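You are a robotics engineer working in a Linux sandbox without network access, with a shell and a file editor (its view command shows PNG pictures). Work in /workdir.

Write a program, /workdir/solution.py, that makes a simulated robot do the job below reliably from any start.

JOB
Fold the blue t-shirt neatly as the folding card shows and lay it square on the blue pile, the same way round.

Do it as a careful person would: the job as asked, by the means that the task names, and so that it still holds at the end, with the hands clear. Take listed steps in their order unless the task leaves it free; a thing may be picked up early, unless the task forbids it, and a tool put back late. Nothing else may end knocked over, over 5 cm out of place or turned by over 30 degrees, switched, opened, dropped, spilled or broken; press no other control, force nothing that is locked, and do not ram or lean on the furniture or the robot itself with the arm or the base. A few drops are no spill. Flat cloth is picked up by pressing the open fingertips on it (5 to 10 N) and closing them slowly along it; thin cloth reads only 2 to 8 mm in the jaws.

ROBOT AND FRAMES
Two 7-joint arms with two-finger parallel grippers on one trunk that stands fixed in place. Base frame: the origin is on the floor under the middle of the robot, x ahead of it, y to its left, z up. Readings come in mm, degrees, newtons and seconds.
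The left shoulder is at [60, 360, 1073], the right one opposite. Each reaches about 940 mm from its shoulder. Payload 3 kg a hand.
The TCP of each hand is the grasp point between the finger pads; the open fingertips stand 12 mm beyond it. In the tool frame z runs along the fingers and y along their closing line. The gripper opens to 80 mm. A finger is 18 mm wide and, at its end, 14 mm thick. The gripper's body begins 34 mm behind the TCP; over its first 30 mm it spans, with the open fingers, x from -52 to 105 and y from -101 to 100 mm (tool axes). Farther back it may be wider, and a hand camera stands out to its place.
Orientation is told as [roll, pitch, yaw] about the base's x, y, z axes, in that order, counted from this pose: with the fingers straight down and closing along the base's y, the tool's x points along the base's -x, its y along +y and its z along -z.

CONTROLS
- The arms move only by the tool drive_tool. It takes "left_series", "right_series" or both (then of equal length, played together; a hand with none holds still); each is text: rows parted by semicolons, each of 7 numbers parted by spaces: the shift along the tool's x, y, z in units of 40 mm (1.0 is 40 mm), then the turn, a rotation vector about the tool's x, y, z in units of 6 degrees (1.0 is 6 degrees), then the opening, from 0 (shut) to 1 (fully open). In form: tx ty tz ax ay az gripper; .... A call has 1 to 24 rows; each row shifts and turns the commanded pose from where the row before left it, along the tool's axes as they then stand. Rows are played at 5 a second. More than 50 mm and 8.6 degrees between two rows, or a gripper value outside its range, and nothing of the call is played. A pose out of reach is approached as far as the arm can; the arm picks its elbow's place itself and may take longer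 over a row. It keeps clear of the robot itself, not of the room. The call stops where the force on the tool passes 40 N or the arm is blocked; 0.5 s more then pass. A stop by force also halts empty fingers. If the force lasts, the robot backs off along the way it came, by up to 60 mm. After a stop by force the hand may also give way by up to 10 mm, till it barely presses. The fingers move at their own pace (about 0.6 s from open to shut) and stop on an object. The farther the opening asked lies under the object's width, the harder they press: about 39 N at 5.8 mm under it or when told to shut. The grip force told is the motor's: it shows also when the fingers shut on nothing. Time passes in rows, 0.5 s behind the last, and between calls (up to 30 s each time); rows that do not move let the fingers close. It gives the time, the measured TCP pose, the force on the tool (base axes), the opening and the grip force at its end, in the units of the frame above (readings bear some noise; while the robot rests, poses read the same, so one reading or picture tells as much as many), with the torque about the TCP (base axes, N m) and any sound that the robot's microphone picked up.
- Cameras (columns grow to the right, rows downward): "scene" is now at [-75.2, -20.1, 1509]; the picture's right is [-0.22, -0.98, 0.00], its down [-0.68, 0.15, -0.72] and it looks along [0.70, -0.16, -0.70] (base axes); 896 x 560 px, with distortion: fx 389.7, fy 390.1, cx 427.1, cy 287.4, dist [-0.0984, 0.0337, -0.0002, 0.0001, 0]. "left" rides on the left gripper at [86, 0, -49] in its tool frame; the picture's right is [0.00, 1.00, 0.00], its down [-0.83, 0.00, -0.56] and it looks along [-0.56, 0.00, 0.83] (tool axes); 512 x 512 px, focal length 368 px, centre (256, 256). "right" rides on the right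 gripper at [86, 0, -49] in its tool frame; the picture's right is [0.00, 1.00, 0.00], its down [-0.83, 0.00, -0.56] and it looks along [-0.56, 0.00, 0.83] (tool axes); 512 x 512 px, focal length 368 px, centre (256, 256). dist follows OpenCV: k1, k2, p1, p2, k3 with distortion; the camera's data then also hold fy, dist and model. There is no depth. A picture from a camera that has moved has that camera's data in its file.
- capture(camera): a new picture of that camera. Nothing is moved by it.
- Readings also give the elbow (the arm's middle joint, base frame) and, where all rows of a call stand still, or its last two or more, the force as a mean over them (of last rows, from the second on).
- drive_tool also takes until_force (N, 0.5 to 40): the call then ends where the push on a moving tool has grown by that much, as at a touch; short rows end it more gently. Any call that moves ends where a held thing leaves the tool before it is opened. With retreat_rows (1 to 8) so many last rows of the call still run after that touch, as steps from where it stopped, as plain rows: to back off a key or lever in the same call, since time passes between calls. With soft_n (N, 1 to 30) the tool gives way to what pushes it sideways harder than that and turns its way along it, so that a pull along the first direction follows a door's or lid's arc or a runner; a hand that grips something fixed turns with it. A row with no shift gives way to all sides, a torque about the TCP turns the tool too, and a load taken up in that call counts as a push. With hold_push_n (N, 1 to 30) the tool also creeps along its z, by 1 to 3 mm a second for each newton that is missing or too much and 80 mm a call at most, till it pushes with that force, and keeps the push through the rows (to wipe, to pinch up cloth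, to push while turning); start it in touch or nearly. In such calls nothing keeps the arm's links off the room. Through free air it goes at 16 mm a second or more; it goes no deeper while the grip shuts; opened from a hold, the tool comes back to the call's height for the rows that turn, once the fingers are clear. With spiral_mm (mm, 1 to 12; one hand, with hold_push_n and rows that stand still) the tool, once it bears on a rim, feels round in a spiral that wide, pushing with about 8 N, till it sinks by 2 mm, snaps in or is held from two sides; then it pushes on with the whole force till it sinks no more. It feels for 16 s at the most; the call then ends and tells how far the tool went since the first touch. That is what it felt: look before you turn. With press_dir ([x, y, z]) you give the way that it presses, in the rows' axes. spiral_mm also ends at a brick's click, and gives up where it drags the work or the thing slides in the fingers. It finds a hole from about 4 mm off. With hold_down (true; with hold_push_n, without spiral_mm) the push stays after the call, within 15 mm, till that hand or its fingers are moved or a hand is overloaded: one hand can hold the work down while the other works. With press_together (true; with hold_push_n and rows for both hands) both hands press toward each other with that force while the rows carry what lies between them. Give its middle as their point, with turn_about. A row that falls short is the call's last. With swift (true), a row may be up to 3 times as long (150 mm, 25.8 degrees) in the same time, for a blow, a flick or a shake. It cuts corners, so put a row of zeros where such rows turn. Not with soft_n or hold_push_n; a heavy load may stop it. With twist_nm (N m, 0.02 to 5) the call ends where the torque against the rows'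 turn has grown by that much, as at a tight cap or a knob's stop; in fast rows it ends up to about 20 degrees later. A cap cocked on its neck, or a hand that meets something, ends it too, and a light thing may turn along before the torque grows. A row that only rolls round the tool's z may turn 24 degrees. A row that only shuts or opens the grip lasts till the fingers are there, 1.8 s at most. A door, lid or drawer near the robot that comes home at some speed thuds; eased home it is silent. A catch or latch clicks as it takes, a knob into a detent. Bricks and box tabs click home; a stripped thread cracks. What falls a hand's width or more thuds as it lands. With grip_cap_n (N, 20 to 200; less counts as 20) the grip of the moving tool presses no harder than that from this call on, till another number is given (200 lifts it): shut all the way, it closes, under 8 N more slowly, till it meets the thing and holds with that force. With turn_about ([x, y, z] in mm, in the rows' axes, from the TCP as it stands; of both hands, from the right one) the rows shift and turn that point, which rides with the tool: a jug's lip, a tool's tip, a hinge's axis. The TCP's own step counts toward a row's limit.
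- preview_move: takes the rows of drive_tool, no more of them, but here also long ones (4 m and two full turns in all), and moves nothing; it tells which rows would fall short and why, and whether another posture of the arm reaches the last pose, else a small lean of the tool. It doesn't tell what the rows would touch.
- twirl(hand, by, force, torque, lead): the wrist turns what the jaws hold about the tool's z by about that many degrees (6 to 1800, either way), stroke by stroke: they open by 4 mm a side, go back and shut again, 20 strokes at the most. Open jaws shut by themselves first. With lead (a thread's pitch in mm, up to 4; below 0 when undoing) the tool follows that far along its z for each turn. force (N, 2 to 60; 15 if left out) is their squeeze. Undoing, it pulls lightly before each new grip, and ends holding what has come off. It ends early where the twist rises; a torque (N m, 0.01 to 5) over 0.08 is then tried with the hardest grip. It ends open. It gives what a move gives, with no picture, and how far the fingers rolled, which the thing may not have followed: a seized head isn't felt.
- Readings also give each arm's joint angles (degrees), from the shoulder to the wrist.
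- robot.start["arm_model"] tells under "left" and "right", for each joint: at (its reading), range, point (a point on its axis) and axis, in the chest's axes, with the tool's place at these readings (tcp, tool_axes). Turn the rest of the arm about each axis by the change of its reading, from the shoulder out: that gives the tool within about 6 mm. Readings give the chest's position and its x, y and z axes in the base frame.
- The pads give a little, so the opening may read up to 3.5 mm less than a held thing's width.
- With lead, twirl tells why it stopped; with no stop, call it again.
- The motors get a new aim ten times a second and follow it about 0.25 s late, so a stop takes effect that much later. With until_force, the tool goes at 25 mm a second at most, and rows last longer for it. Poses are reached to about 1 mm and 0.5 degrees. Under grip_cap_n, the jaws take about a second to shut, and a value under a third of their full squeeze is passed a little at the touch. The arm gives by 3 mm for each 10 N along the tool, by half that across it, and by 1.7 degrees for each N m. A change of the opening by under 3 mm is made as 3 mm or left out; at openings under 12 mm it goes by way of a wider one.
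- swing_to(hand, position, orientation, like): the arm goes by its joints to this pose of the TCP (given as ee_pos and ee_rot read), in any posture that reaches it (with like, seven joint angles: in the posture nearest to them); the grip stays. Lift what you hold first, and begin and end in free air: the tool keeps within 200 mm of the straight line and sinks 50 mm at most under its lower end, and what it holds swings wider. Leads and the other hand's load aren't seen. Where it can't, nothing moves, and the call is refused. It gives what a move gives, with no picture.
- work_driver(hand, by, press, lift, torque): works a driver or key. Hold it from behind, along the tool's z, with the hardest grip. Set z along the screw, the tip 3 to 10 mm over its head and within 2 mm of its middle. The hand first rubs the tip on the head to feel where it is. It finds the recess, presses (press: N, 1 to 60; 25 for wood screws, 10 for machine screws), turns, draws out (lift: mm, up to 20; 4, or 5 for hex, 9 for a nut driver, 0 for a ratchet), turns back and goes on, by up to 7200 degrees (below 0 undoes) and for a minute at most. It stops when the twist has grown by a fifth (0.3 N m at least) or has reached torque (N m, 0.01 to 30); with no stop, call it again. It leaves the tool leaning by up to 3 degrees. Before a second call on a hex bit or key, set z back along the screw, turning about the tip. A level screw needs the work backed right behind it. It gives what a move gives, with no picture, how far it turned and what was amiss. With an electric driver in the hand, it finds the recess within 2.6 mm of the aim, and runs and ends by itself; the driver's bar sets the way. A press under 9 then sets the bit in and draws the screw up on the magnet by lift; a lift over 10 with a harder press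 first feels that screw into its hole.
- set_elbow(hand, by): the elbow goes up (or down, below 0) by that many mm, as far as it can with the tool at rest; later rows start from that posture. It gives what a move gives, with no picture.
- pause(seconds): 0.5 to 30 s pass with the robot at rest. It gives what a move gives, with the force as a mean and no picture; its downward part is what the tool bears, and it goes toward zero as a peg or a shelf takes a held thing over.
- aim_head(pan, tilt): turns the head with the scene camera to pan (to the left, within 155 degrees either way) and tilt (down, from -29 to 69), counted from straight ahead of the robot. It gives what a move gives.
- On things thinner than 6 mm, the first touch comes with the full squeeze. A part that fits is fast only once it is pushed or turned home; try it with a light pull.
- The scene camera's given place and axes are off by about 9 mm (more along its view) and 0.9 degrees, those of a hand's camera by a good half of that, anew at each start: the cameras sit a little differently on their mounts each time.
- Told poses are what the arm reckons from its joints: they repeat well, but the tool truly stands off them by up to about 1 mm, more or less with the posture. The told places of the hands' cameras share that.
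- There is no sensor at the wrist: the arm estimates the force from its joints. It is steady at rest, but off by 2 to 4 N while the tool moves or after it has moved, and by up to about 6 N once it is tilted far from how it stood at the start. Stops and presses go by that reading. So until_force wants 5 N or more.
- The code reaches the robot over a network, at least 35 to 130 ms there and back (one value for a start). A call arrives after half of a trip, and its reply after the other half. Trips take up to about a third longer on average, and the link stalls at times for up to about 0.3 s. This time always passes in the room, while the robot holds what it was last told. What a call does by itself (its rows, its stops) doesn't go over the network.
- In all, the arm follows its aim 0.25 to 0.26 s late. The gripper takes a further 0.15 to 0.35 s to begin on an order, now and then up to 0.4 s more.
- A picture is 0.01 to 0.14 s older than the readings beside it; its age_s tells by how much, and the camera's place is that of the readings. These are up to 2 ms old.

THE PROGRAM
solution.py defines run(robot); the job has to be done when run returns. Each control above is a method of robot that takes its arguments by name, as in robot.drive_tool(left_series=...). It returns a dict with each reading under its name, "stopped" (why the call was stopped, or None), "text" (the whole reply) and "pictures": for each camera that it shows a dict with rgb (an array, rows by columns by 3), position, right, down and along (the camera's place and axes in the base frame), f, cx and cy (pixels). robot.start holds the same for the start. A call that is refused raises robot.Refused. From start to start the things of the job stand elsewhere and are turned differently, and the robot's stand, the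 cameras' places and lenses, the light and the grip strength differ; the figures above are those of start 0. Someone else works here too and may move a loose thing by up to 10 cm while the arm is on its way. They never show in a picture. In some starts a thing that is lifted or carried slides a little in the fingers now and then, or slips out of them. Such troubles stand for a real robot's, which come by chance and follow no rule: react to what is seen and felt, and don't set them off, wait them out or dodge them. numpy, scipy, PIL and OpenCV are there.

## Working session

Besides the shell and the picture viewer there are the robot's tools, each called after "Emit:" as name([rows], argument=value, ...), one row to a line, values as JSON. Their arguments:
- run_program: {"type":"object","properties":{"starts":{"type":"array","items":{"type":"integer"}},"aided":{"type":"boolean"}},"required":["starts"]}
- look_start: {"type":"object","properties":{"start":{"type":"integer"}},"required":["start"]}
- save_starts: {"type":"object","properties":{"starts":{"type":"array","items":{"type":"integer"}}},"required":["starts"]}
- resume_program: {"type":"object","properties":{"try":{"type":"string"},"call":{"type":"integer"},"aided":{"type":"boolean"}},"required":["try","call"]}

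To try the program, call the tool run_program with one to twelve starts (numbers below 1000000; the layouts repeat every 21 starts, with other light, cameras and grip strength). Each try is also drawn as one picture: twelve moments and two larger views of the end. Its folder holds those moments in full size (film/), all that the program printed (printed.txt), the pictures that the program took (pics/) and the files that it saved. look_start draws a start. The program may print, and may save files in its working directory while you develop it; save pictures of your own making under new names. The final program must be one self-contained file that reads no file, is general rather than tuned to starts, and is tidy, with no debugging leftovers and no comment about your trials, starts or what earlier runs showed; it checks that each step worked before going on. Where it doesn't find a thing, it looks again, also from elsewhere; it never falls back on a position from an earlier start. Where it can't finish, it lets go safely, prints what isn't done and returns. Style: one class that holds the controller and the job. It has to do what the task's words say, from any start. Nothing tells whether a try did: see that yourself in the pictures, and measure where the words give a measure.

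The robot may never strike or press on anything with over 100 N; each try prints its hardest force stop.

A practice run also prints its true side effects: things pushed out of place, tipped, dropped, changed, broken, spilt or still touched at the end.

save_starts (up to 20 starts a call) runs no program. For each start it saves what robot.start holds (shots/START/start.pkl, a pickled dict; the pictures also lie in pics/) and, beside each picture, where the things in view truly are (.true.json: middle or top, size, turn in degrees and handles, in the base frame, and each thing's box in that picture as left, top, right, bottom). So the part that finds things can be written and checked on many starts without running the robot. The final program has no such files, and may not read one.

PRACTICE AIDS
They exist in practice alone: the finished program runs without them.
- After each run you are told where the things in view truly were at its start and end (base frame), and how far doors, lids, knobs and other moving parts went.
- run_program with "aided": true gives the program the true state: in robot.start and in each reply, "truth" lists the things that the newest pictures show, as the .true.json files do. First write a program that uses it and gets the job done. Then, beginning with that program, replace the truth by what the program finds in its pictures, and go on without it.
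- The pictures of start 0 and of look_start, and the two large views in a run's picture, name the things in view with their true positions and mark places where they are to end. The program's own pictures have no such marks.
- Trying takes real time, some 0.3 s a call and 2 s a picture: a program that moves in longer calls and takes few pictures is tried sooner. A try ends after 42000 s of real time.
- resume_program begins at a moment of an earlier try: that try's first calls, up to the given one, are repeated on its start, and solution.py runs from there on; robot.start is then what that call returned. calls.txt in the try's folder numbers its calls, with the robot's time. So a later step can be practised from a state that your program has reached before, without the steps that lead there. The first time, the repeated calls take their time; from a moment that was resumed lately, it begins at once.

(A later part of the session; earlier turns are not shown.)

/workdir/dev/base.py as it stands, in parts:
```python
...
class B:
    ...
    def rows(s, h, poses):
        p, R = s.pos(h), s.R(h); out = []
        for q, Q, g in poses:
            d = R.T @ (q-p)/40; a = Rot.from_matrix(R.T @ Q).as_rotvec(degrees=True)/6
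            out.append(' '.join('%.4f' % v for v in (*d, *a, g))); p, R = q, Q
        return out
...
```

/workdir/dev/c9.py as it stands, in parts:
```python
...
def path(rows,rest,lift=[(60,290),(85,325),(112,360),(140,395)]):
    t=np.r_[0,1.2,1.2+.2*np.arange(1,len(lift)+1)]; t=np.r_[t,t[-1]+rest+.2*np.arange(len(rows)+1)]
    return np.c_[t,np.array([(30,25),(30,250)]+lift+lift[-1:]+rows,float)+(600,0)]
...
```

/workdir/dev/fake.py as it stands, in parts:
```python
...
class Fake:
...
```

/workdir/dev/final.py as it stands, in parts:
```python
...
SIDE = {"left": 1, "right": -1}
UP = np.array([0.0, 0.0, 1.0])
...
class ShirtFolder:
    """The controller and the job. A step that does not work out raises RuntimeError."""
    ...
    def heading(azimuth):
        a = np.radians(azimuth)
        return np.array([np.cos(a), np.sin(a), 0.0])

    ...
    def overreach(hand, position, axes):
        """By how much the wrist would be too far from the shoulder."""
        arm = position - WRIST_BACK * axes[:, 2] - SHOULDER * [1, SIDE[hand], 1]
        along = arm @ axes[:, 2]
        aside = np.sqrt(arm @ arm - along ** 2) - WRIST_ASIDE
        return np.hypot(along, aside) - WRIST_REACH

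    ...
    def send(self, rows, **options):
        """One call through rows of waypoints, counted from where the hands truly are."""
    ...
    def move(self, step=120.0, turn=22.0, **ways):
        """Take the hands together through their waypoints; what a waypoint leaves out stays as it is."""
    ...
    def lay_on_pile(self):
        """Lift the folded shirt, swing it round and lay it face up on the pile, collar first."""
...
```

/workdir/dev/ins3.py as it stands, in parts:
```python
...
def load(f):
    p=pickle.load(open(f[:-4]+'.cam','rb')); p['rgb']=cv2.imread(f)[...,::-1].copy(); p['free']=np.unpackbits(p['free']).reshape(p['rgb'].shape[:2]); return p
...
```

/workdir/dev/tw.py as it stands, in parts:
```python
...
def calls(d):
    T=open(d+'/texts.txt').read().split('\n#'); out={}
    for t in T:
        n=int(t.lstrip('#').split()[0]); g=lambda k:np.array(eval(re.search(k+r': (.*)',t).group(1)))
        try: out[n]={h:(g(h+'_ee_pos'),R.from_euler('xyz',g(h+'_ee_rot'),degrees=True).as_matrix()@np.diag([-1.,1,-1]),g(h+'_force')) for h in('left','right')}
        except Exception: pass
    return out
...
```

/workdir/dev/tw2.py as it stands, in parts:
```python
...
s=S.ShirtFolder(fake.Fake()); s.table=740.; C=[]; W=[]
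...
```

```bash
cd /workdir; python - <<'E'
import glob,re,numpy as np
for d in sorted(glob.glob('runs/03[0-7]_start*')+glob.glob('runs/041_start*')):
    try: L=open(d+'/log.txt').read().split('\n')
    except: continue
    g=lambda tag:[l for l in L if '== '+tag in l]
    if not g('fetch_pile') or not g('lay_on_pile'): continue
    f=lambda l:sorted([(eval(a)[2],*eval(a)[:2],float(b)) for a,b in re.findall(r'folded blue (\[.*?\])/(\S+)',l)])
    a,b=f(g('fetch_pile')[0]),f(g('lay_on_pile')[0])
    if len(a)==len(b)==2:
        D=np.array(b)-np.array(a)
        if abs(D[:,1:]).max()>1: print(d,a,D[:,1:].tolist())
        else: print('.',end='')
    else: print('?',end='')
E
echo; python - <<'E'
import glob,json,numpy as np,os
# camera over the pile at the last look before the lay, and at the check
for b in ('042','045','046','047'):
  for d in sorted(glob.glob('/workdir/runs/%s_start*'%b)):
    fs=sorted(glob.glob(d+'/pics/*.json'))[3:]; fs=[f for f in fs if '.true' not in f]; k=[i for i,f in enumerate(fs) if 'left' in f][-1]
    j=json.load(open(fs[k+3])); e=json.load(open(fs[k]))['position'][0]-30
    print(d[-3:],'e%.0f pile %+.0f %+.0f'%(e,j['position'][0]+15-e-110,j['position'][1]+20+245),end=' | ')
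  print()
E
```

```text
....runs/030_start16 [(749, 677, -244, -78.0), (769, 672, -238, -75.0)] [[-4.0, -1.0, 0.0], [-4.0, -1.0, 0.0]]
..runs/030_start19 [(749, 688, -251, -78.0), (769, 683, -246, -76.0)] [[-2.0, 0.0, 0.0], [-1.0, -1.0, 0.0]]
.............??runs/031_start35 [(749, 682, -254, -75.0), (769, 678, -246, -72.0)] [[-2.0, -4.0, 0.0], [-3.0, -5.0, -1.0]]
..................................?runs/037_start101 [(749, 681, -248, -73.0), (769, 677, -238, -70.0)] [[-3.0, -1.0, 0.0], [-3.0, -1.0, 0.0]]
....runs/037_start107 [(749, 634, -260, -74.0), (769, 630, -250, -71.0)] [[-4.0, -8.0, 1.0], [-7.0, -15.0, 1.0]]
.runs/037_start97 [(749, 687, -260, -74.0), (769, 683, -251, -72.0)] [[-2.0, -1.0, 0.0], [-3.0, -1.0, 1.0]]
..............
300 e560 pile +4 -7 | 301 e507 pile +12 -9 | 302 e559 pile +12 -8 | 303 e511 pile -0 +7 | 304 e511 pile -2 +3 | 305 e510 pile +11 -4 | 306 e508 pile +10 -6 | 307 e561 pile +12 -11 | 308 e558 pile +3 -7 | 309 e510 pile +3 -3 | 310 e560 pile +12 -2 | 311 e560 pile +3 -2 | 
312 e511 pile +18 -6 | 313 e562 pile +6 -8 | 314 e509 pile +11 -3 | 315 e558 pile +6 -4 | 316 e558 pile +10 -1 | 317 e506 pile +7 -1 | 318 e557 pile +9 -4 | 319 e559 pile +4 -1 | 320 e509 pile +15 -12 | 321 e559 pile +7 -4 | 322 e508 pile +9 -11 | 323 e559 pile +10 -11 | 
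324 e509 pile +13 -10 | 325 e514 pile +13 -5 | 326 e509 pile +4 -5 | 327 e510 pile +13 -6 | 328 e561 pile +11 -9 | 329 e559 pile +9 -11 | 330 e506 pile +6 -0 | 331 e559 pile +11 -12 | 332 e559 pile +4 +4 | 333 e506 pile +11 -2 | 334 e558 pile +17 -15 | 335 e510 pile +3 -2 | 
336 e558 pile +9 -10 | 337 e560 pile +9 -4 | 338 e510 pile +8 -6 | 339 e559 pile +15 -13 | 340 e560 pile +13 -9 | 341 e511 pile +10 -10 | 342 e558 pile +2 -0 | 343 e507 pile +13 -6 | 344 e559 pile +6 -4 | 345 e509 pile +12 +2 | 346 e511 pile +3 -5 | 347 e509 pile +3 -10 | 
```

```bash
cd /workdir; for r in 037_start107 037_start101 037_start97 031_start35; do echo "## $r"; sed -n '/== fetch_pile/,/== lay_on/p' runs/$r/log.txt | sed 's/ own\[.*\]\] neck/ neck/; s/ o0\.[0-9]*//' | grep -v "found\|==" | cut -c1-200; done
```

```text
## 037_start107
93 viewed t142.6 L[615,291,1121] w79.9 R[616,1,1119] w79.7 J[-10,5,18,103,-1,80,8][16,26,21,76,-4,86,36] neck[670,310,741] top780 @17:32
95 over t146.5 L[670,274,999] w63.7 R[571,21,760] w63.7 J[-14,17,24,108,-8,56,-97][31,41,4,113,-25,13,61] F-0,1 @17:32
96 pressed t147.8 L[670,274,999] w63.7 R[571,21,759] w63.7 J[-14,17,24,108,-8,56,-97][31,42,4,113,-25,13,61] F-0,6 @17:33
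98 pinched t150.9 L[670,274,999] w63.7 R[572,23,760] w7.0 J[-14,17,24,108,-8,56,-97][30,42,5,113,-24,13,60] F-0,9 @17:35
99 firmed t152.0 L[670,274,999] w63.7 R[571,22,762] w7.0 J[-14,17,24,108,-8,56,-97][30,41,5,113,-24,14,60] F-0,2 @17:35
101 over t154.9 L[740,12,759] w64.0 R[568,20,766] w7.0 J[14,70,25,56,-33,62,-141][49,41,-14,117,-31,2,74] F2,-1 @17:38
102 pressed t155.8 L[741,13,757] w63.7 R[568,20,766] w7.0 J[14,70,25,57,-34,61,-141][49,41,-14,117,-31,2,74] F5,-1 @17:39
   STOP call 103 drive_tool stopped in row 3 (left hand): the held thing left the tool; the commanded pose is now the measured one
105 pinched t163.5 L[743,13,759] w8.9 R[568,20,766] w7.0 J[14,71,25,56,-34,62,-141][49,41,-14,117,-31,2,74] F8,-1 @17:46
106 firmed t165.0 L[743,13,760] w7.8 R[568,20,766] w7.0 J[14,70,25,56,-33,62,-142][49,41,-14,117,-31,2,74] F3,-1 @17:47
   INJECTED slip
Traceback (most recent call last):
  File "solution.py", line 980, in logged
    try: step()
         ~~~~^^
  File "solution.py", line 820, in lay_on_pile
    self.follow([self.fold_pose(self.at(spot + (0, s), height), turn, (14 * t, -14 * t), t) for s, height, t in way], step=45)
    ~~~~~~~~~~~^^^^^^^^^^^^^^^^^^^^^^^^^^^^^^^^^^^^^^^^^^^^^^^^^^^^^^^^^^^^^^^^^^^^^^^^^^^^^^^^^^^^^^^^^^^^^^^^^^^^^^^^^^^^^^^
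  File "solution.py", line 1012, in follow
    raise s.Failed('injected')
<run_path>.ShirtFolder.Failed: injected

118 viewed t181.2 L[617,289,1119] w79.9 R[618,0,1120] w79.9 J[-7,6,15,103,0,79,8][38,25,-8,76,8,86,29] neck[678,273,741] top779 @17:53
120 over t186.4 L[674,221,1000] w64.0 R[569,-25,760] w64.0 J[-9,19,24,105,-10,57,-91][43,39,-8,120,8,8,35] F1,-0 @17:54
121 pressed t187.4 L[674,221,1000] w64.0 R[570,-25,759] w64.0 J[-9,19,24,105,-10,57,-91][43,39,-8,120,8,8,35] F1,8 @17:54
123 pinched t190.4 L[674,221,1000] w64.0 R[571,-23,761] w7.3 J[-9,19,24,105,-10,57,-91][42,39,-7,120,8,7,34] F0,8 @17:57
124 firmed t191.4 L[674,221,1000] w64.0 R[571,-24,763] w7.0 J[-9,19,24,105,-10,57,-91][42,38,-7,120,8,8,34] F0,3 @17:57
126 over t194.5 L[746,-39,762] w63.7 R[566,-25,765] w7.0 J[20,75,24,47,-36,61,-140][57,41,-20,124,8,-2,42] F4,-1 @17:59
127 pressed t195.8 L[743,-39,758] w63.7 R[566,-25,765] w7.0 J[18,77,30,47,-42,63,-138][57,41,-20,124,8,-2,42] F4,-1 @18:00
129 pinched t203.0 L[743,-39,759] w8.6 R[566,-25,766] w7.0 J[18,76,31,47,-43,63,-138][57,41,-20,124,8,-2,42] F8,-1 @18:05
130 firmed t204.5 L[742,-39,761] w8.1 R[566,-25,765] w7.0 J[18,76,31,47,-43,64,-138][57,41,-20,124,8,-2,42] F3,-1 @18:05
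131 lifted t207.2 L[744,15,1130] w7.6 R[566,23,1130] w7.0 J[-4,48,51,56,-22,79,-151][67,1,-30,117,-8,36,51] F[1,0,-1][1,-1,-3] neck[666,-5,811] top1158 @18:07
132 carried t210.8 L[684,-143,1179] w7.6 R[736,-313,1178] w6.8 J[28,40,29,56,-46,71,-19][28,25,-41,77,41,86,-122] neck[729,-207,861] top1207 @18:08
133 laid t215.0 L[469,-216,814] w7.3 R[517,-390,814] w7.0 J[33,52,30,85,-46,55,9][31,22,-38,139,66,42,-171] neck[782,-203,782] top842 @18:10
134 opened t216.2 L[468,-217,814] w24.3 R[515,-388,813] w24.0 J[34,52,30,84,-45,56,8][31,21,-38,140,67,42,-171] neck[782,-203,782] top842 @18:11
143 patted t231.7 L[498,449,1099] w24.3 R[712,-159,850] w79.9 J[-18,-19,6,134,2,64,-93][30,40,-15,95,13,46,-9] neck[782,-204,784] top816 @18:13
145 patted t236.3 L[498,449,1099] w24.3 R[650,-318,850] w79.9 J[-18,-19,6,134,2,64,-93][22,27,-18,118,14,36,-24] neck[782,-205,782] top816 @18:14
## 037_start101
93 viewed t133.3 L[667,290,1120] w79.9 R[666,0,1119] w79.9 J[-9,16,18,90,-4,83,9][18,38,20,57,-7,94,34] neck[705,328,742] top781 @17:25
95 over t138.6 L[682,276,1001] w63.9 R[594,17,762] w63.9 J[-18,19,28,106,-11,57,-95][30,43,2,111,-32,11,64] F-0,1 @17:26
96 pressed t139.6 L[682,276,1002] w63.9 R[596,19,759] w63.9 J[-18,19,28,106,-11,57,-95][31,44,2,110,-32,11,65] F-0,4 @17:26
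98 pinched t142.6 L[682,276,1002] w63.9 R[597,21,760] w7.8 J[-18,19,28,106,-11,57,-95][31,44,2,110,-32,10,65] F-0,9 @17:28
99 firmed t144.1 L[682,276,1002] w63.9 R[597,20,762] w7.5 J[-18,19,28,106,-11,57,-95][31,43,2,110,-32,10,65] F-0,4 @17:29
101 over t147.2 L[752,15,760] w64.3 R[593,16,767] w7.5 J[14,74,27,50,-35,65,-141][49,44,-18,114,-38,0,79] F0,1 @17:31
102 pressed t148.1 L[753,16,757] w63.9 R[593,16,767] w7.5 J[14,74,27,50,-35,65,-141][49,44,-18,114,-38,0,79] F7,1 @17:31
104 pinched t150.8 L[753,16,759] w8.8 R[593,16,767] w7.5 J[14,74,27,50,-35,65,-141][49,44,-18,114,-38,0,79] F10,0 @17:33
105 firmed t152.1 L[752,16,761] w7.8 R[593,16,767] w7.5 J[14,73,27,52,-35,64,-141][49,44,-18,114,-38,0,79] F4,1 @17:34
106 lifted t154.7 L[753,72,1130] w7.5 R[592,67,1130] w7.1 J[-7,45,46,56,-15,82,-154][34,8,6,109,-15,35,54] F[-1,0,0][0,-3,1] neck[705,66,808] top1159 @17:36
107 carried t158.5 L[726,-138,1179] w7.1 R[779,-289,1179] w7.1 J[28,42,23,53,-41,63,-23][-6,33,7,60,25,86,-111] neck[765,-166,862] top1208 @17:39
108 laid t162.0 L[514,-214,814] w7.1 R[558,-367,815] w7.1 J[35,52,24,83,-41,49,4][-16,22,9,133,47,36,-157] neck[827,-179,781] top844 @17:42
109 opened t163.3 L[512,-216,815] w24.1 R[559,-368,813] w24.1 J[35,52,24,83,-41,49,3][-16,22,10,133,48,35,-159] neck[828,-178,781] top843 @17:43
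117 patted t177.4 L[498,449,1100] w24.1 R[754,-143,851] w79.9 J[-14,-19,2,134,1,64,-92][10,47,10,82,-9,52,3] neck[828,-178,781] top822 @17:46
119 patted t182.1 L[497,450,1100] w24.1 R[695,-303,852] w79.9 J[-14,-19,2,134,1,64,-92][-4,33,10,107,-9,41,-9] neck[829,-178,781] top822 @17:49
## 037_start97
92 viewed t130.1 L[667,289,1120] w79.7 R[668,0,1119] w79.9 J[-2,15,9,90,-2,83,8][17,39,22,56,-9,94,35] neck[709,320,742] top780 @17:26
94 over t135.5 L[692,278,1000] w63.6 R[598,22,761] w64.1 J[-11,20,20,104,-8,57,-98][30,44,3,109,-35,11,68] F-1,0 @17:26
95 pressed t136.4 L[692,278,1000] w63.6 R[599,23,760] w63.8 J[-11,20,20,104,-8,57,-98][31,44,2,109,-35,11,68] F-1,8 @17:27
97 pinched t139.6 L[692,278,1000] w63.6 R[601,24,762] w7.9 J[-11,20,20,104,-8,57,-98][30,44,3,109,-35,10,68] F-1,10 @17:28
98 firmed t140.7 L[692,278,1000] w63.6 R[602,23,764] w7.4 J[-11,20,20,104,-8,57,-98][30,44,2,109,-35,11,67] F-1,6 @17:29
100 over t144.5 L[762,17,758] w63.6 R[596,20,765] w7.2 J[17,75,23,47,-31,65,-143][51,45,-20,112,-42,0,85] F2,2 @17:31
101 pressed t145.5 L[762,18,757] w63.6 R[596,20,765] w7.2 J[17,75,22,46,-31,65,-144][51,45,-20,112,-42,0,85] F6,2 @17:31
103 pinched t148.1 L[763,17,759] w8.2 R[596,20,765] w7.2 J[17,75,22,46,-31,65,-144][51,45,-20,112,-42,0,85] F8,2 @17:33
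104 firmed t149.2 L[762,18,760] w7.9 R[596,20,765] w7.2 J[17,74,22,47,-31,64,-144][51,45,-20,112,-42,0,85] F3,2 @17:34
105 lifted t151.9 L[762,72,1130] w7.2 R[598,71,1130] w7.2 J[-4,45,41,55,-12,81,-156][33,10,7,108,-17,34,56] F[2,0,-1][-1,-2,-1] neck[706,76,809] top1155 @17:35
106 carried t155.5 L[736,-146,1179] w7.2 R[788,-306,1179] w7.0 J[31,42,16,54,-39,56,-22][-9,36,9,54,24,89,-110] neck[738,-220,866] top1204 @17:38
107 laid t159.5 L[523,-222,815] w7.2 R[568,-382,814] w7.0 J[40,53,18,79,-34,49,-1][-20,24,12,131,46,37,-157] neck[842,-198,781] top840 @17:41
108 opened t160.8 L[522,-222,815] w24.2 R[568,-381,813] w24.0 J[40,53,18,79,-34,50,-1][-20,24,12,131,45,37,-156] neck[843,-198,781] top838 @17:42
   pat force [-1. -1.  4.] z 803.0
   pat force [-2. -1.  5.] z 803.5
   pat force [-3. -2.  6.] z 801.9
118 patted t174.9 L[500,449,1099] w24.2 R[765,-158,802] w79.9 J[-4,-18,-7,134,-2,64,-90][9,53,10,78,-10,50,2] neck[841,-197,781] top821 @17:46
   pat force [ 0. -2.  2.] z 803.6
   pat force [-1.  0.  6.] z 803.8
   pat force [-3. -1.  7.] z 802.2
122 patted t180.5 L[500,450,1099] w24.2 R[704,-317,802] w79.9 J[-4,-18,-7,134,-2,64,-90][-5,39,10,105,-10,37,-9] neck[841,-200,781] top822 @17:50
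## 031_start35
87 viewed t126.9 L[668,288,1119] w79.9 R[668,0,1120] w79.9 J[-14,16,24,90,-5,83,10][34,37,-8,56,8,94,28] neck[742,316,742] top791 @07:14
89 over t131.7 L[731,275,1003] w64.1 R[626,18,763] w63.9 J[-23,30,36,93,-20,63,-91][47,47,-12,110,6,-2,38] F-0,4 @07:14
90 pressed t132.7 L[731,275,1003] w64.1 R[626,18,762] w64.3 J[-23,30,36,93,-20,63,-91][46,47,-12,110,6,-1,37] F-0,6 @07:15
92 pinched t136.2 L[731,275,1003] w64.1 R[628,22,762] w7.7 J[-23,30,36,93,-20,63,-91][46,48,-11,110,6,-1,37] F0,11 @07:17
94 over t140.3 L[799,15,762] w64.1 R[624,17,764] w7.0 J[17,82,29,37,-48,62,-139][59,51,-23,113,10,-11,42] F3,5 @07:19
95 pressed t141.3 L[800,16,761] w63.9 R[623,17,764] w7.0 J[17,82,29,36,-48,62,-140][59,51,-23,113,10,-11,42] F8,5 @07:20
97 pinched t144.5 L[801,16,759] w7.7 R[623,17,764] w7.0 J[18,83,28,34,-48,63,-140][59,51,-23,113,10,-11,42] F8,6 @07:22
98 lifted t148.1 L[801,69,1126] w7.4 R[623,68,1127] w6.8 J[-10,52,58,55,-32,73,-150][83,17,-48,108,-1,26,46] F[0,-2,-1][2,-1,0] neck[729,68,799] top1153 @07:24
99 carried t152.5 L[726,-140,1178] w7.0 R[787,-308,1179] w6.7 J[27,44,29,53,-56,66,-10][7,40,-25,51,50,98,-120] neck[729,-217,864] top1206 @07:27
100 laid t156.0 L[508,-217,814] w7.0 R[562,-383,813] w6.7 J[33,61,34,70,-48,69,6][16,28,-27,126,61,57,-170] neck[825,-189,784] top839 @07:29
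101 opened t158.1 L[507,-215,814] w24.1 R[560,-384,812] w23.6 J[33,61,35,70,-48,70,6][15,28,-27,126,61,57,-170] neck[825,-190,784] top836 @07:31
```

```bash
cd /workdir; ls runs/047_start339/film runs/047_start339; python - <<'E'
import cv2,glob,numpy as np
fs=sorted(glob.glob('runs/047_start339/film/*.png')+glob.glob('runs/047_start339/film/*.jpg'))
ims=[cv2.imread(f) for f in fs]; print([i.shape for i in ims][:3])
h,w=ims[0].shape[:2]
cr=[i[int(h*.3):int(h*.85),int(w*.2):int(w*.7)] for i in ims[7:10]]
cv2.imwrite('pics/a.jpg',cv2.resize(np.hstack(cr),None,fx=1800/(3*cr[0].shape[1]),fy=1800/(3*cr[0].shape[1])))
E
```

```text
runs/047_start339:
calls.txt
film
film.png
mount.pkl
pics
printed.txt
solution.py

runs/047_start339/film:
00_0s.png
01_12s.png
02_38s.png
03_60s.png
04_79s.png
05_98s.png
06_112s.png
07_135s.png
08_163s.png
09_195s.png
10_230s.png
11_258s.png
[(400, 640, 3), (400, 640, 3), (400, 640, 3)]
```

View /workdir/pics/a.jpg

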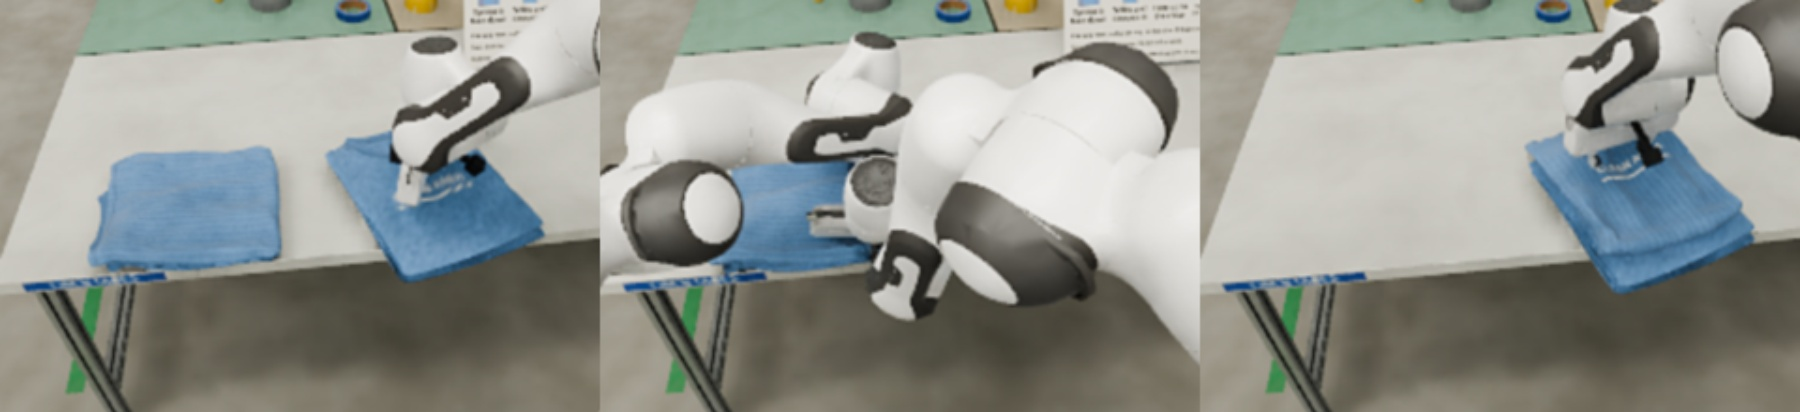

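```bash
cd /workdir; cat > dev/dur.py <<'E'
import glob,json,numpy as np,os,sys
R=[]
for b in sys.argv[1:]:
  for d in sorted(glob.glob('/workdir/runs/%s_start*'%b)):
    fs=sorted(glob.glob(d+'/pics/*.json'))[3:]; k=[i for i,f in enumerate(fs) if 'left' in f][-1]
    j=json.load(open(fs[k+3])); e=json.load(open(fs[k]))['position'][0]-30; x,y=j['position'][0]+15,j['position'][1]+20
    C=[l.split() for l in open(d+'/calls.txt') if l[0].isdigit()]; t=np.array([float(c[1]) for c in C]); caps=[i for i,c in enumerate(C) if c[3]=='capture']
    i=caps[k+2]; dt=np.diff(t[i-10:i]); dt=[v for v,c in zip(dt,C[i-9:i]) if c[3]=='drive_tool']
    R.append((np.hypot(x-60+180,y-360+130),'%s e%.0f pile %3.0f %4.0f  '%(d[-3:],e,x,y)+' '.join('%.1f'%v for v in dt)))
for r,t in sorted(R): print('%.0f'%r,t)
E
python dev/dur.py 042 045 046 047
```

```text
876 303 e511 pile 620 -238  3.7 1.0 2.7 3.7 3.4 1.5 2.4 2.9 1.3
877 304 e511 pile 619 -242  1.4 1.0 2.5 3.8 3.4 1.4 1.5 2.6 1.2
881 330 e506 pile 622 -245  1.8 1.5 2.8 3.9 3.5 1.3 2.4 2.7 2.0
882 335 e510 pile 622 -247  1.9 1.4 2.5 4.6 3.3 1.4 2.3 2.6 1.1
883 317 e506 pile 623 -246  5.6 0.9 2.6 4.5 3.4 1.4 2.3 2.6 1.2
884 309 e510 pile 624 -248  1.5 1.5 2.6 4.5 3.5 2.2 2.4 2.7 1.3
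884 326 e509 pile 622 -250  1.8 1.0 2.7 4.3 3.4 2.1 2.3 2.7 1.1
886 346 e511 pile 624 -250  2.2 0.9 2.6 3.6 3.4 1.5 2.3 2.7 1.4
886 333 e506 pile 626 -247  3.0 1.0 2.6 3.5 3.4 1.5 2.4 2.6 1.9
887 347 e509 pile 622 -255  2.9 1.0 2.6 4.4 3.4 2.1 2.3 2.0 1.2
887 345 e509 pile 631 -243  7.7 1.0 2.6 4.0 3.5 1.5 2.3 2.8 1.1
889 306 e508 pile 628 -251  4.0 1.0 2.6 4.9 4.2 1.6 2.3 1.9 1.4
889 314 e509 pile 630 -248  3.8 0.9 2.8 4.0 3.6 1.3 1.6 2.6 1.2
890 338 e510 pile 628 -251  3.5 1.0 3.3 3.7 3.6 1.5 1.6 2.0 1.4
891 343 e507 pile 630 -251  3.1 1.0 3.4 3.8 3.7 1.3 2.4 2.8 1.2
891 305 e510 pile 631 -249  2.6 1.1 2.8 4.4 4.3 1.5 1.7 2.6 2.0
891 322 e508 pile 627 -256  3.3 0.9 3.4 3.6 3.4 1.6 2.3 2.8 1.2
892 301 e507 pile 629 -254  7.9 1.0 2.9 4.5 3.4 1.7 2.4 2.6 1.9
893 341 e511 pile 630 -255  3.0 1.0 2.7 4.0 3.4 1.4 2.3 2.0 1.3
894 327 e510 pile 634 -252  4.6 0.9 2.8 3.9 3.5 1.2 2.4 2.8 1.1
895 324 e509 pile 632 -255  8.4 1.6 2.9 4.4 3.5 2.3 1.7 2.7 1.6
896 325 e514 pile 637 -250  3.1 1.0 3.3 4.4 3.4 2.6 2.3 2.7 1.1
897 320 e509 pile 634 -257  3.9 0.9 2.8 3.5 3.7 1.6 2.3 2.8 1.1
899 312 e511 pile 640 -251  1.6 1.0 2.7 4.5 4.3 1.5 1.7 2.7 1.2
922 332 e559 pile 672 -241  5.6 1.0 2.6 3.9 3.8 2.2 2.4 2.6 2.0
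923 342 e558 pile 671 -245  7.6 1.5 3.3 3.6 4.7 1.5 2.5 1.9 1.3
925 319 e559 pile 673 -246  6.8 1.5 2.8 4.3 4.2 2.1 2.3 2.9 1.1
926 311 e560 pile 673 -247  7.5 1.5 2.7 3.7 3.6 1.3 1.8 2.6 1.2
927 308 e558 pile 671 -252  3.4 1.6 2.5 3.7 3.7 1.3 1.5 2.6 1.9
928 315 e558 pile 674 -249  3.8 1.0 2.8 3.7 3.7 1.5 1.7 2.6 1.3
928 344 e559 pile 675 -249  3.8 1.4 2.8 4.4 3.8 2.3 2.4 1.9 1.9
929 300 e560 pile 674 -252  4.1 0.9 3.4 3.5 4.0 1.4 1.7 2.6 1.9
929 321 e559 pile 676 -248  7.9 1.5 3.3 4.4 3.4 1.3 2.3 2.6 1.9
929 318 e557 pile 676 -249  3.8 1.0 3.4 4.0 4.0 1.6 1.7 2.7 1.2
929 316 e558 pile 678 -246  3.7 1.0 3.3 4.3 4.3 1.2 1.7 2.7 1.2
931 337 e560 pile 678 -249  1.8 1.0 2.7 3.8 3.8 1.2 2.3 2.0 2.0
933 313 e562 pile 678 -253  3.5 1.5 2.7 3.7 3.6 1.4 1.6 2.0 1.4
933 310 e560 pile 682 -248  3.4 1.5 2.8 3.7 4.2 2.1 2.4 2.6 1.4
933 336 e558 pile 677 -255  1.2 1.0 3.3 3.8 3.7 1.6 1.8 2.6 1.9
935 329 e559 pile 678 -256  3.6 1.5 2.7 4.2 3.7 1.3 2.4 2.1 2.0
935 302 e559 pile 681 -253  3.0 1.0 2.8 4.1 4.0 1.5 1.7 2.7 1.3
936 323 e559 pile 679 -256  1.9 1.1 2.7 4.4 4.9 1.4 2.3 2.8 1.9
937 331 e559 pile 680 -257  3.5 0.9 2.7 4.6 4.5 1.6 2.3 1.8 1.2
937 328 e561 pile 682 -254  3.4 1.0 3.3 3.6 3.9 1.4 1.5 2.7 1.1
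937 340 e560 pile 683 -254  2.8 0.9 2.9 4.3 3.9 2.1 1.7 2.6 2.4
939 307 e561 pile 683 -256  3.4 1.0 2.6 3.6 3.9 1.5 2.3 2.8 1.3
941 339 e559 pile 684 -258  4.0 1.5 3.3 4.4 4.8 2.2 1.7 2.0 1.3
942 334 e558 pile 684 -260  3.5 1.0 2.5 4.4 4.6 1.4 2.4 2.6 1.9
```

```bash
cd /workdir; python dev/tw2.py 042 045 046 047 > /tmp/w.txt; python dev/st.py 042 045 046 047 > /tmp/s.txt; for b in 042 045 046 047; do python dev/ev2.py $b; done > /tmp/e.txt; python dev/dur.py 042 045 046 047 > /tmp/d.txt; cat > dev/byedge.py <<'E'
import re,numpy as np
W={l.split('start')[1][:3]:[float(v) for v in re.findall(r'(\d+) x (\d+)',l)[0]] for l in open('/tmp/w.txt') if 'start' in l}
S={l[:3]:[float(v) for v in re.findall(r'-?\d+',l[3:].split('strip near')[0])] for l in open('/tmp/s.txt') if l[:3].isdigit()}
E={l[:3]:[float(v) for v in re.findall(r'-?\d+\.?\d*',l.split('|')[1].replace('p99','p').replace('x',' '))]+[float(v) for v in re.findall(r'-?\d+\.?\d*',l.split('|')[2].replace('p99','p').replace('x',' '))][3:5] for l in open('/tmp/e.txt') if l[:3].isdigit()}
D={l.split()[1]:(float(l.split()[0]),float(l.split()[2][1:])) for l in open('/tmp/d.txt')}
names='L785 W785 s70 s140 s250 s368 s500 s640 p290 p220 p120 p35 f110 f40 f-60 f-145 jutL jutR offL offR boxed len wid turn med p99 near nearmin far Lm Lx Rm Rx emed ep99'.split()
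A={k:np.array(W[k]+S[k]+E[k]) for k in W}
print(' '*12,' '.join(n.rjust(6) for n in names))
for lo,hi in ((300,336),(336,400)):
  for far in (0,1):
    M=np.array([v for k,v in A.items() if lo<=int(k)<hi and (D[k][1]>530)==far])
    print('%d %d n%2d  '%(lo,560 if far else 510,len(M)),' '.join('%6.1f'%v for v in np.mean(M,0))); print(' '*9,'sd',' '.join('%6.1f'%v for v in M.std(0)))
for k in sorted(A,key=lambda k:D[k][0]): print(k,'%.0f'%D[k][0],'W %.0f len %.0f far %.0f p220 %.0f ep99 %.0f'%tuple(A[k][[1,21,28,9,34]]),end=' | ' if int(k)%3 else '\n')
E
python dev/byedge.py
```

```text
               L785   W785    s70   s140   s250   s368   s500   s640   p290   p220   p120    p35   f110    f40   f-60  f-145   jutL   jutR   offL   offR  boxed    len    wid   turn    med    p99   near nearmin    far     Lm     Lx     Rm     Rx   emed   ep99
300 510 n18    371.8  299.4  256.1  255.6  253.3  252.0  250.2  252.6  284.5  283.4  267.9  257.9  288.3  283.7  264.7  257.6    9.4   10.0    4.2    2.5   12.6  355.6  286.9    1.5   32.4   45.7 -176.3 -180.6  178.8  133.2  144.4  132.6  142.2   27.3   38.7
          sd    4.3    9.7    5.5    5.1    5.5    5.8    5.9    6.9   20.1   16.0    9.1    6.2   10.1    9.7    7.8    4.4    3.2    3.1    1.8    1.3    4.2    5.2   11.3    1.5    3.7    5.3    3.8    4.4    4.4    3.9    6.4    6.4    7.8    3.7    7.3
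300 560 n18    370.9  297.2  254.7  256.3  256.1  256.9  257.8  257.3  283.3  284.4  270.3  261.6  285.7  280.4  266.5  259.0    6.7    9.1    3.2    2.9   11.7  353.6  283.8    2.0   34.2   47.9 -175.2 -180.2  177.3  135.2  144.4  129.6  138.4   26.7   37.7
          sd    4.1    7.3    4.7    4.4    5.2    5.9    7.0    7.3   14.8   14.3   10.2    5.9    6.7    7.9    6.1    5.2    2.5    2.6    1.4    2.1    4.1    5.5    8.2    1.2    7.3    5.5    4.0    4.9    5.7    5.0    6.8    3.9    5.5    3.4    3.4
336 510 n 6    376.7  300.5  266.8  265.7  265.3  263.3  261.2  262.5  279.8  279.5  274.8  274.3  289.7  286.7  271.7  266.3    7.7    6.7    4.2    1.8    8.5  362.2  286.7    1.2   29.7   42.7 -174.7 -178.5  184.7  132.3  141.7  139.2  145.0   24.8   35.2
          sd    3.5    9.8    5.4    5.8    5.7    6.3    7.3    7.5   15.5   13.4    9.7    9.4   11.7    9.6    8.9    6.9    2.4    2.5    1.1    0.4    1.9    3.4   11.1    0.9    2.7    2.1    2.6    3.5    2.1    3.1    5.6    6.0    6.2    2.1    1.3
336 560 n 6    366.8  296.7  264.3  263.8  262.2  259.7  257.8  263.0  279.5  285.8  275.3  270.3  285.5  280.3  268.8  263.0    7.8    6.7    4.7    3.3    9.5  350.3  282.2    1.2   33.7   49.2 -176.8 -180.3  172.2  129.8  139.3  138.2  143.7   27.8   43.0
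          sd    2.0    8.5    3.3    4.8    5.0    8.1    9.0    9.6    5.4    4.7    6.2    5.2   10.8   11.8   10.0    4.1    1.8    2.9    3.3    1.6    3.8    2.7    9.4    1.2    3.7    5.4    5.0    5.9    7.9    2.2    5.9    9.2   10.7    4.8   12.8
303 876 W 296 len 353 far 176 p220 285 ep99 40
304 877 W 286 len 351 far 184 p220 259 ep99 41 | 330 881 W 292 len 357 far 177 p220 271 ep99 45
335 882 W 301 len 363 far 182 p220 268 ep99 36 | 317 883 W 292 len 357 far 182 p220 272 ep99 40 | 309 884 W 312 len 352 far 177 p220 299 ep99 38
326 884 W 294 len 361 far 179 p220 273 ep99 38 | 333 886 W 318 len 358 far 179 p220 292 ep99 33
346 886 W 284 len 361 far 187 p220 262 ep99 37 | 345 887 W 298 len 358 far 184 p220 296 ep99 34
347 887 W 298 len 366 far 183 p220 263 ep99 34 | 306 889 W 289 len 344 far 168 p220 268 ep99 39
314 889 W 289 len 345 far 169 p220 264 ep99 41 | 338 890 W 313 len 366 far 188 p220 290 ep99 35 | 305 891 W 307 len 361 far 182 p220 322 ep99 65 | 322 891 W 285 len 361 far 186 p220 276 ep99 35 | 343 891 W 298 len 358 far 183 p220 276 ep99 37 | 301 892 W 303 len 354 far 178 p220 299 ep99 36 | 341 893 W 312 len 364 far 183 p220 290 ep99 34 | 327 894 W 313 len 360 far 179 p220 297 ep99 33
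324 895 W 297 len 354 far 179 p220 281 ep99 34
325 896 W 298 len 353 far 180 p220 279 ep99 38 | 320 897 W 309 len 358 far 182 p220 298 ep99 30 | 312 899 W 308 len 358 far 179 p220 299 ep99 34
332 922 W 299 len 354 far 174 p220 302 ep99 36 | 342 923 W 308 len 349 far 174 p220 295 ep99 30
319 925 W 304 len 360 far 182 p220 286 ep99 40 | 311 926 W 287 len 353 far 177 p220 288 ep99 35 | 308 927 W 292 len 350 far 174 p220 279 ep99 38 | 315 928 W 298 len 353 far 178 p220 268 ep99 33
344 928 W 307 len 349 far 168 p220 287 ep99 36 | 300 929 W 294 len 357 far 185 p220 254 ep99 39
316 929 W 309 len 364 far 175 p220 291 ep99 32 | 318 929 W 293 len 352 far 181 p220 285 ep99 43
321 929 W 303 len 362 far 184 p220 270 ep99 43
337 931 W 290 len 354 far 173 p220 285 ep99 35 | 310 933 W 314 len 355 far 187 p220 303 ep99 40 | 313 933 W 291 len 354 far 183 p220 256 ep99 32 | 336 933 W 288 len 351 far 176 p220 282 ep99 69
302 935 W 290 len 348 far 172 p220 286 ep99 38 | 329 935 W 289 len 347 far 170 p220 295 ep99 37 | 323 936 W 303 len 362 far 183 p220 286 ep99 34 | 328 937 W 302 len 354 far 178 p220 301 ep99 40 | 331 937 W 299 len 346 far 171 p220 295 ep99 37 | 340 937 W 299 len 353 far 184 p220 286 ep99 41 | 307 939 W 295 len 345 far 169 p220 278 ep99 38 | 339 941 W 288 len 346 far 158 p220 280 ep99 47
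334 942 W 288 len 349 far 169 p220 297 ep99 43 | 
```

```bash
cd /workdir
cat > dev/prof.py <<'E'
import sys; sys.path.insert(0,'/workdir'); sys.path.insert(0,'/workdir/dev')
import numpy as np
import fake, final as S
fake.S=S; UP=S.UP
def run(edge,px,py,pt):
    s=S.ShirtFolder(fake.Fake()); s.table=740.; s.edge=edge; s.pile=s.home=(np.array([px,py]),pt,354,284); s.pile_top=779.
    s.pinch=lambda grips,*a,**k:(s.move(**{h:(p,a_,0) for h,(p,a_) in grips.items()}),True)[1]
    x=max(edge+124,660)
    def view(*a):
        P=np.array([(x-135,5),(x+135,5),(x+135,345),(x-135,345)],float)
        return np.concatenate([np.linspace(a,b,300) for a,b in zip(P,np.roll(P,-1,0))])
    s.view_shirt=view; s.check_stack=lambda:0; s.pat=lambda p:0; s.let_go=lambda *a:0; calls=[]
    def carry(poses,**pace): calls.append(poses); s.move(**{h:[p[h] for p in poses] for h in S.HANDS},**pace)
    s.carry=carry; send=s.send; n=[]
    s.send=lambda rows,**o:(n.append(len(rows[list(rows)[0]])),send(rows,**o))
    s.lay_on_pile(); across=s.heading(pt+85); along=s.heading(pt-5)
    print('edge',edge,'pile',px,py,pt,'rows',n[-1],'of',len(calls[-1]))
    for h in S.HANDS:
        g=s.grasp[h][:,2]; g0=np.degrees(np.arcsin(g[0]))
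        P=calls[-2][-2:]+calls[-1]
        print('  %-5s twist'%h,' '.join('%4.0f'%(S.SIDE[h]*(g0-np.degrees(np.arcsin(p[h][1][:,2]@across)))) for p in P),' g0 %.0f'%g0)
        print('        tilt ',' '.join('%4.0f'%np.degrees(np.arctan2(p[h][1][:,2]@along,-p[h][1][2,2])) for p in P))
        print('        reach',' '.join('%4.0f'%s.overreach(h,*p[h]) for p in P))
if __name__=='__main__':
  for a in ((510,629,-251,20),(560,684,-258,17),(560,679,-251,20),(560,670,-245,20),(560,662,-236,22)): run(*a)
E
python dev/prof.py
```

```text
edge 510 pile 629 -251 20 rows 14 of 14
  left  twist   10   10   10   12   15   13   10   10   10   10    8    6    3    2    1    1  g0 0
        tilt    25   32   36   41   48   44   40   35   31   26   21   17   12   12   12   12
        reach  -89  -22  -14  -11  -12  -10  -15  -37  -56  -72  -80  -84  -85  -86  -86  -86
  right twist    0    0   -0   -0    0   -0   -0   -0   -0    0   -0    0   -0   -0   -0   -0  g0 22
        tilt     5   10   18   21   23   20   15   15   15   14   14   13   12   12   12   12
        reach  -62  -64  -61  -39  -13  -17  -28  -81 -131 -178 -222 -263 -299 -323 -336 -336
edge 560 pile 684 -258 17 rows 15 of 14
  left  twist   10   17   19   23   24   25   23   16   11   10    8    6    3    2    1    1  g0 0
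        tilt    25   40   50   65   81   79   68   43   31   26   21   17   12   12   12   12
        reach  -53  -11  -12  -12    7   -0  -12  -11  -11  -27  -38  -46  -50  -55  -57  -57
  right twist    0    0   -0   -1   -2   -1   -1    0   -0    0    0    0   -0   -0   -0   -0  g0 27
        tilt     5   10   18   26   39   34   25   15   15   14   14   13   12   12   12   12
        reach  -33  -19  -13  -10  -13  -12  -12  -29  -79 -126 -170 -210 -247 -271 -284 -284
edge 560 pile 679 -251 20 rows 15 of 14
  left  twist   10   15   17   20   25   23   18   12   10   10    8    6    3    2    1    1  g0 0
        tilt    25   37   45   54   84   65   53   38   31   26   21   17   12   12   12   12
        reach  -60  -10  -12  -12  -12  -12  -12  -10  -19  -37  -46  -52  -54  -57  -59  -59
  right twist    0   -0   -0   -1   -2   -2   -1    0   -0    0   -0    0   -0   -0   -0   -0  g0 27
        tilt     5   10   18   27   38   33   25   15   15   14   14   13   12   12   12   12
        reach  -27  -16  -11  -11  -12  -11  -10  -27  -76 -122 -166 -206 -241 -265 -278 -278
edge 560 pile 670 -245 20 rows 14 of 14
  left  twist   10   13   15   17   21   20   15   10   10   10    8    6    3    2    1    1  g0 0
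        tilt    25   35   42   50   64   57   48   35   31   26   21   17   12   12   12   12
        reach  -66  -11  -12  -12  -12  -12  -11  -10  -30  -47  -56  -62  -64  -67  -69  -69
  right twist    0   -0   -0   -1   -2   -1   -1    0   -0    0   -0    0   -0   -0   -0   -0  g0 27
        tilt     5   10   18   24   36   31   23   15   15   14   14   13   12   12   12   12
        reach  -31  -25  -20  -10  -12  -10  -12  -36  -85 -132 -175 -215 -251 -275 -288 -288
edge 560 pile 662 -236 22 rows 14 of 14
  left  twist   10   10   12   14   17   16   12   10   10   10    8    6    3    2    1    1  g0 0
        tilt    25   32   38   44   53   49   42   35   31   26   21   17   12   12   12   12
        reach  -73  -10  -11  -10  -12  -12  -10  -24  -44  -60  -68  -72  -73  -75  -75  -75
  right twist    0    0   -0   -0   -2   -1   -1   -0   -0    0   -0   -0   -0   -0   -0   -0  g0 27
        tilt     5   10   18   23   35   30   21   15   15   14   14   13   12   12   12   12
        reach  -29  -27  -23  -10  -12  -11   -9  -40  -88 -135 -178 -217 -253 -276 -289 -289
```

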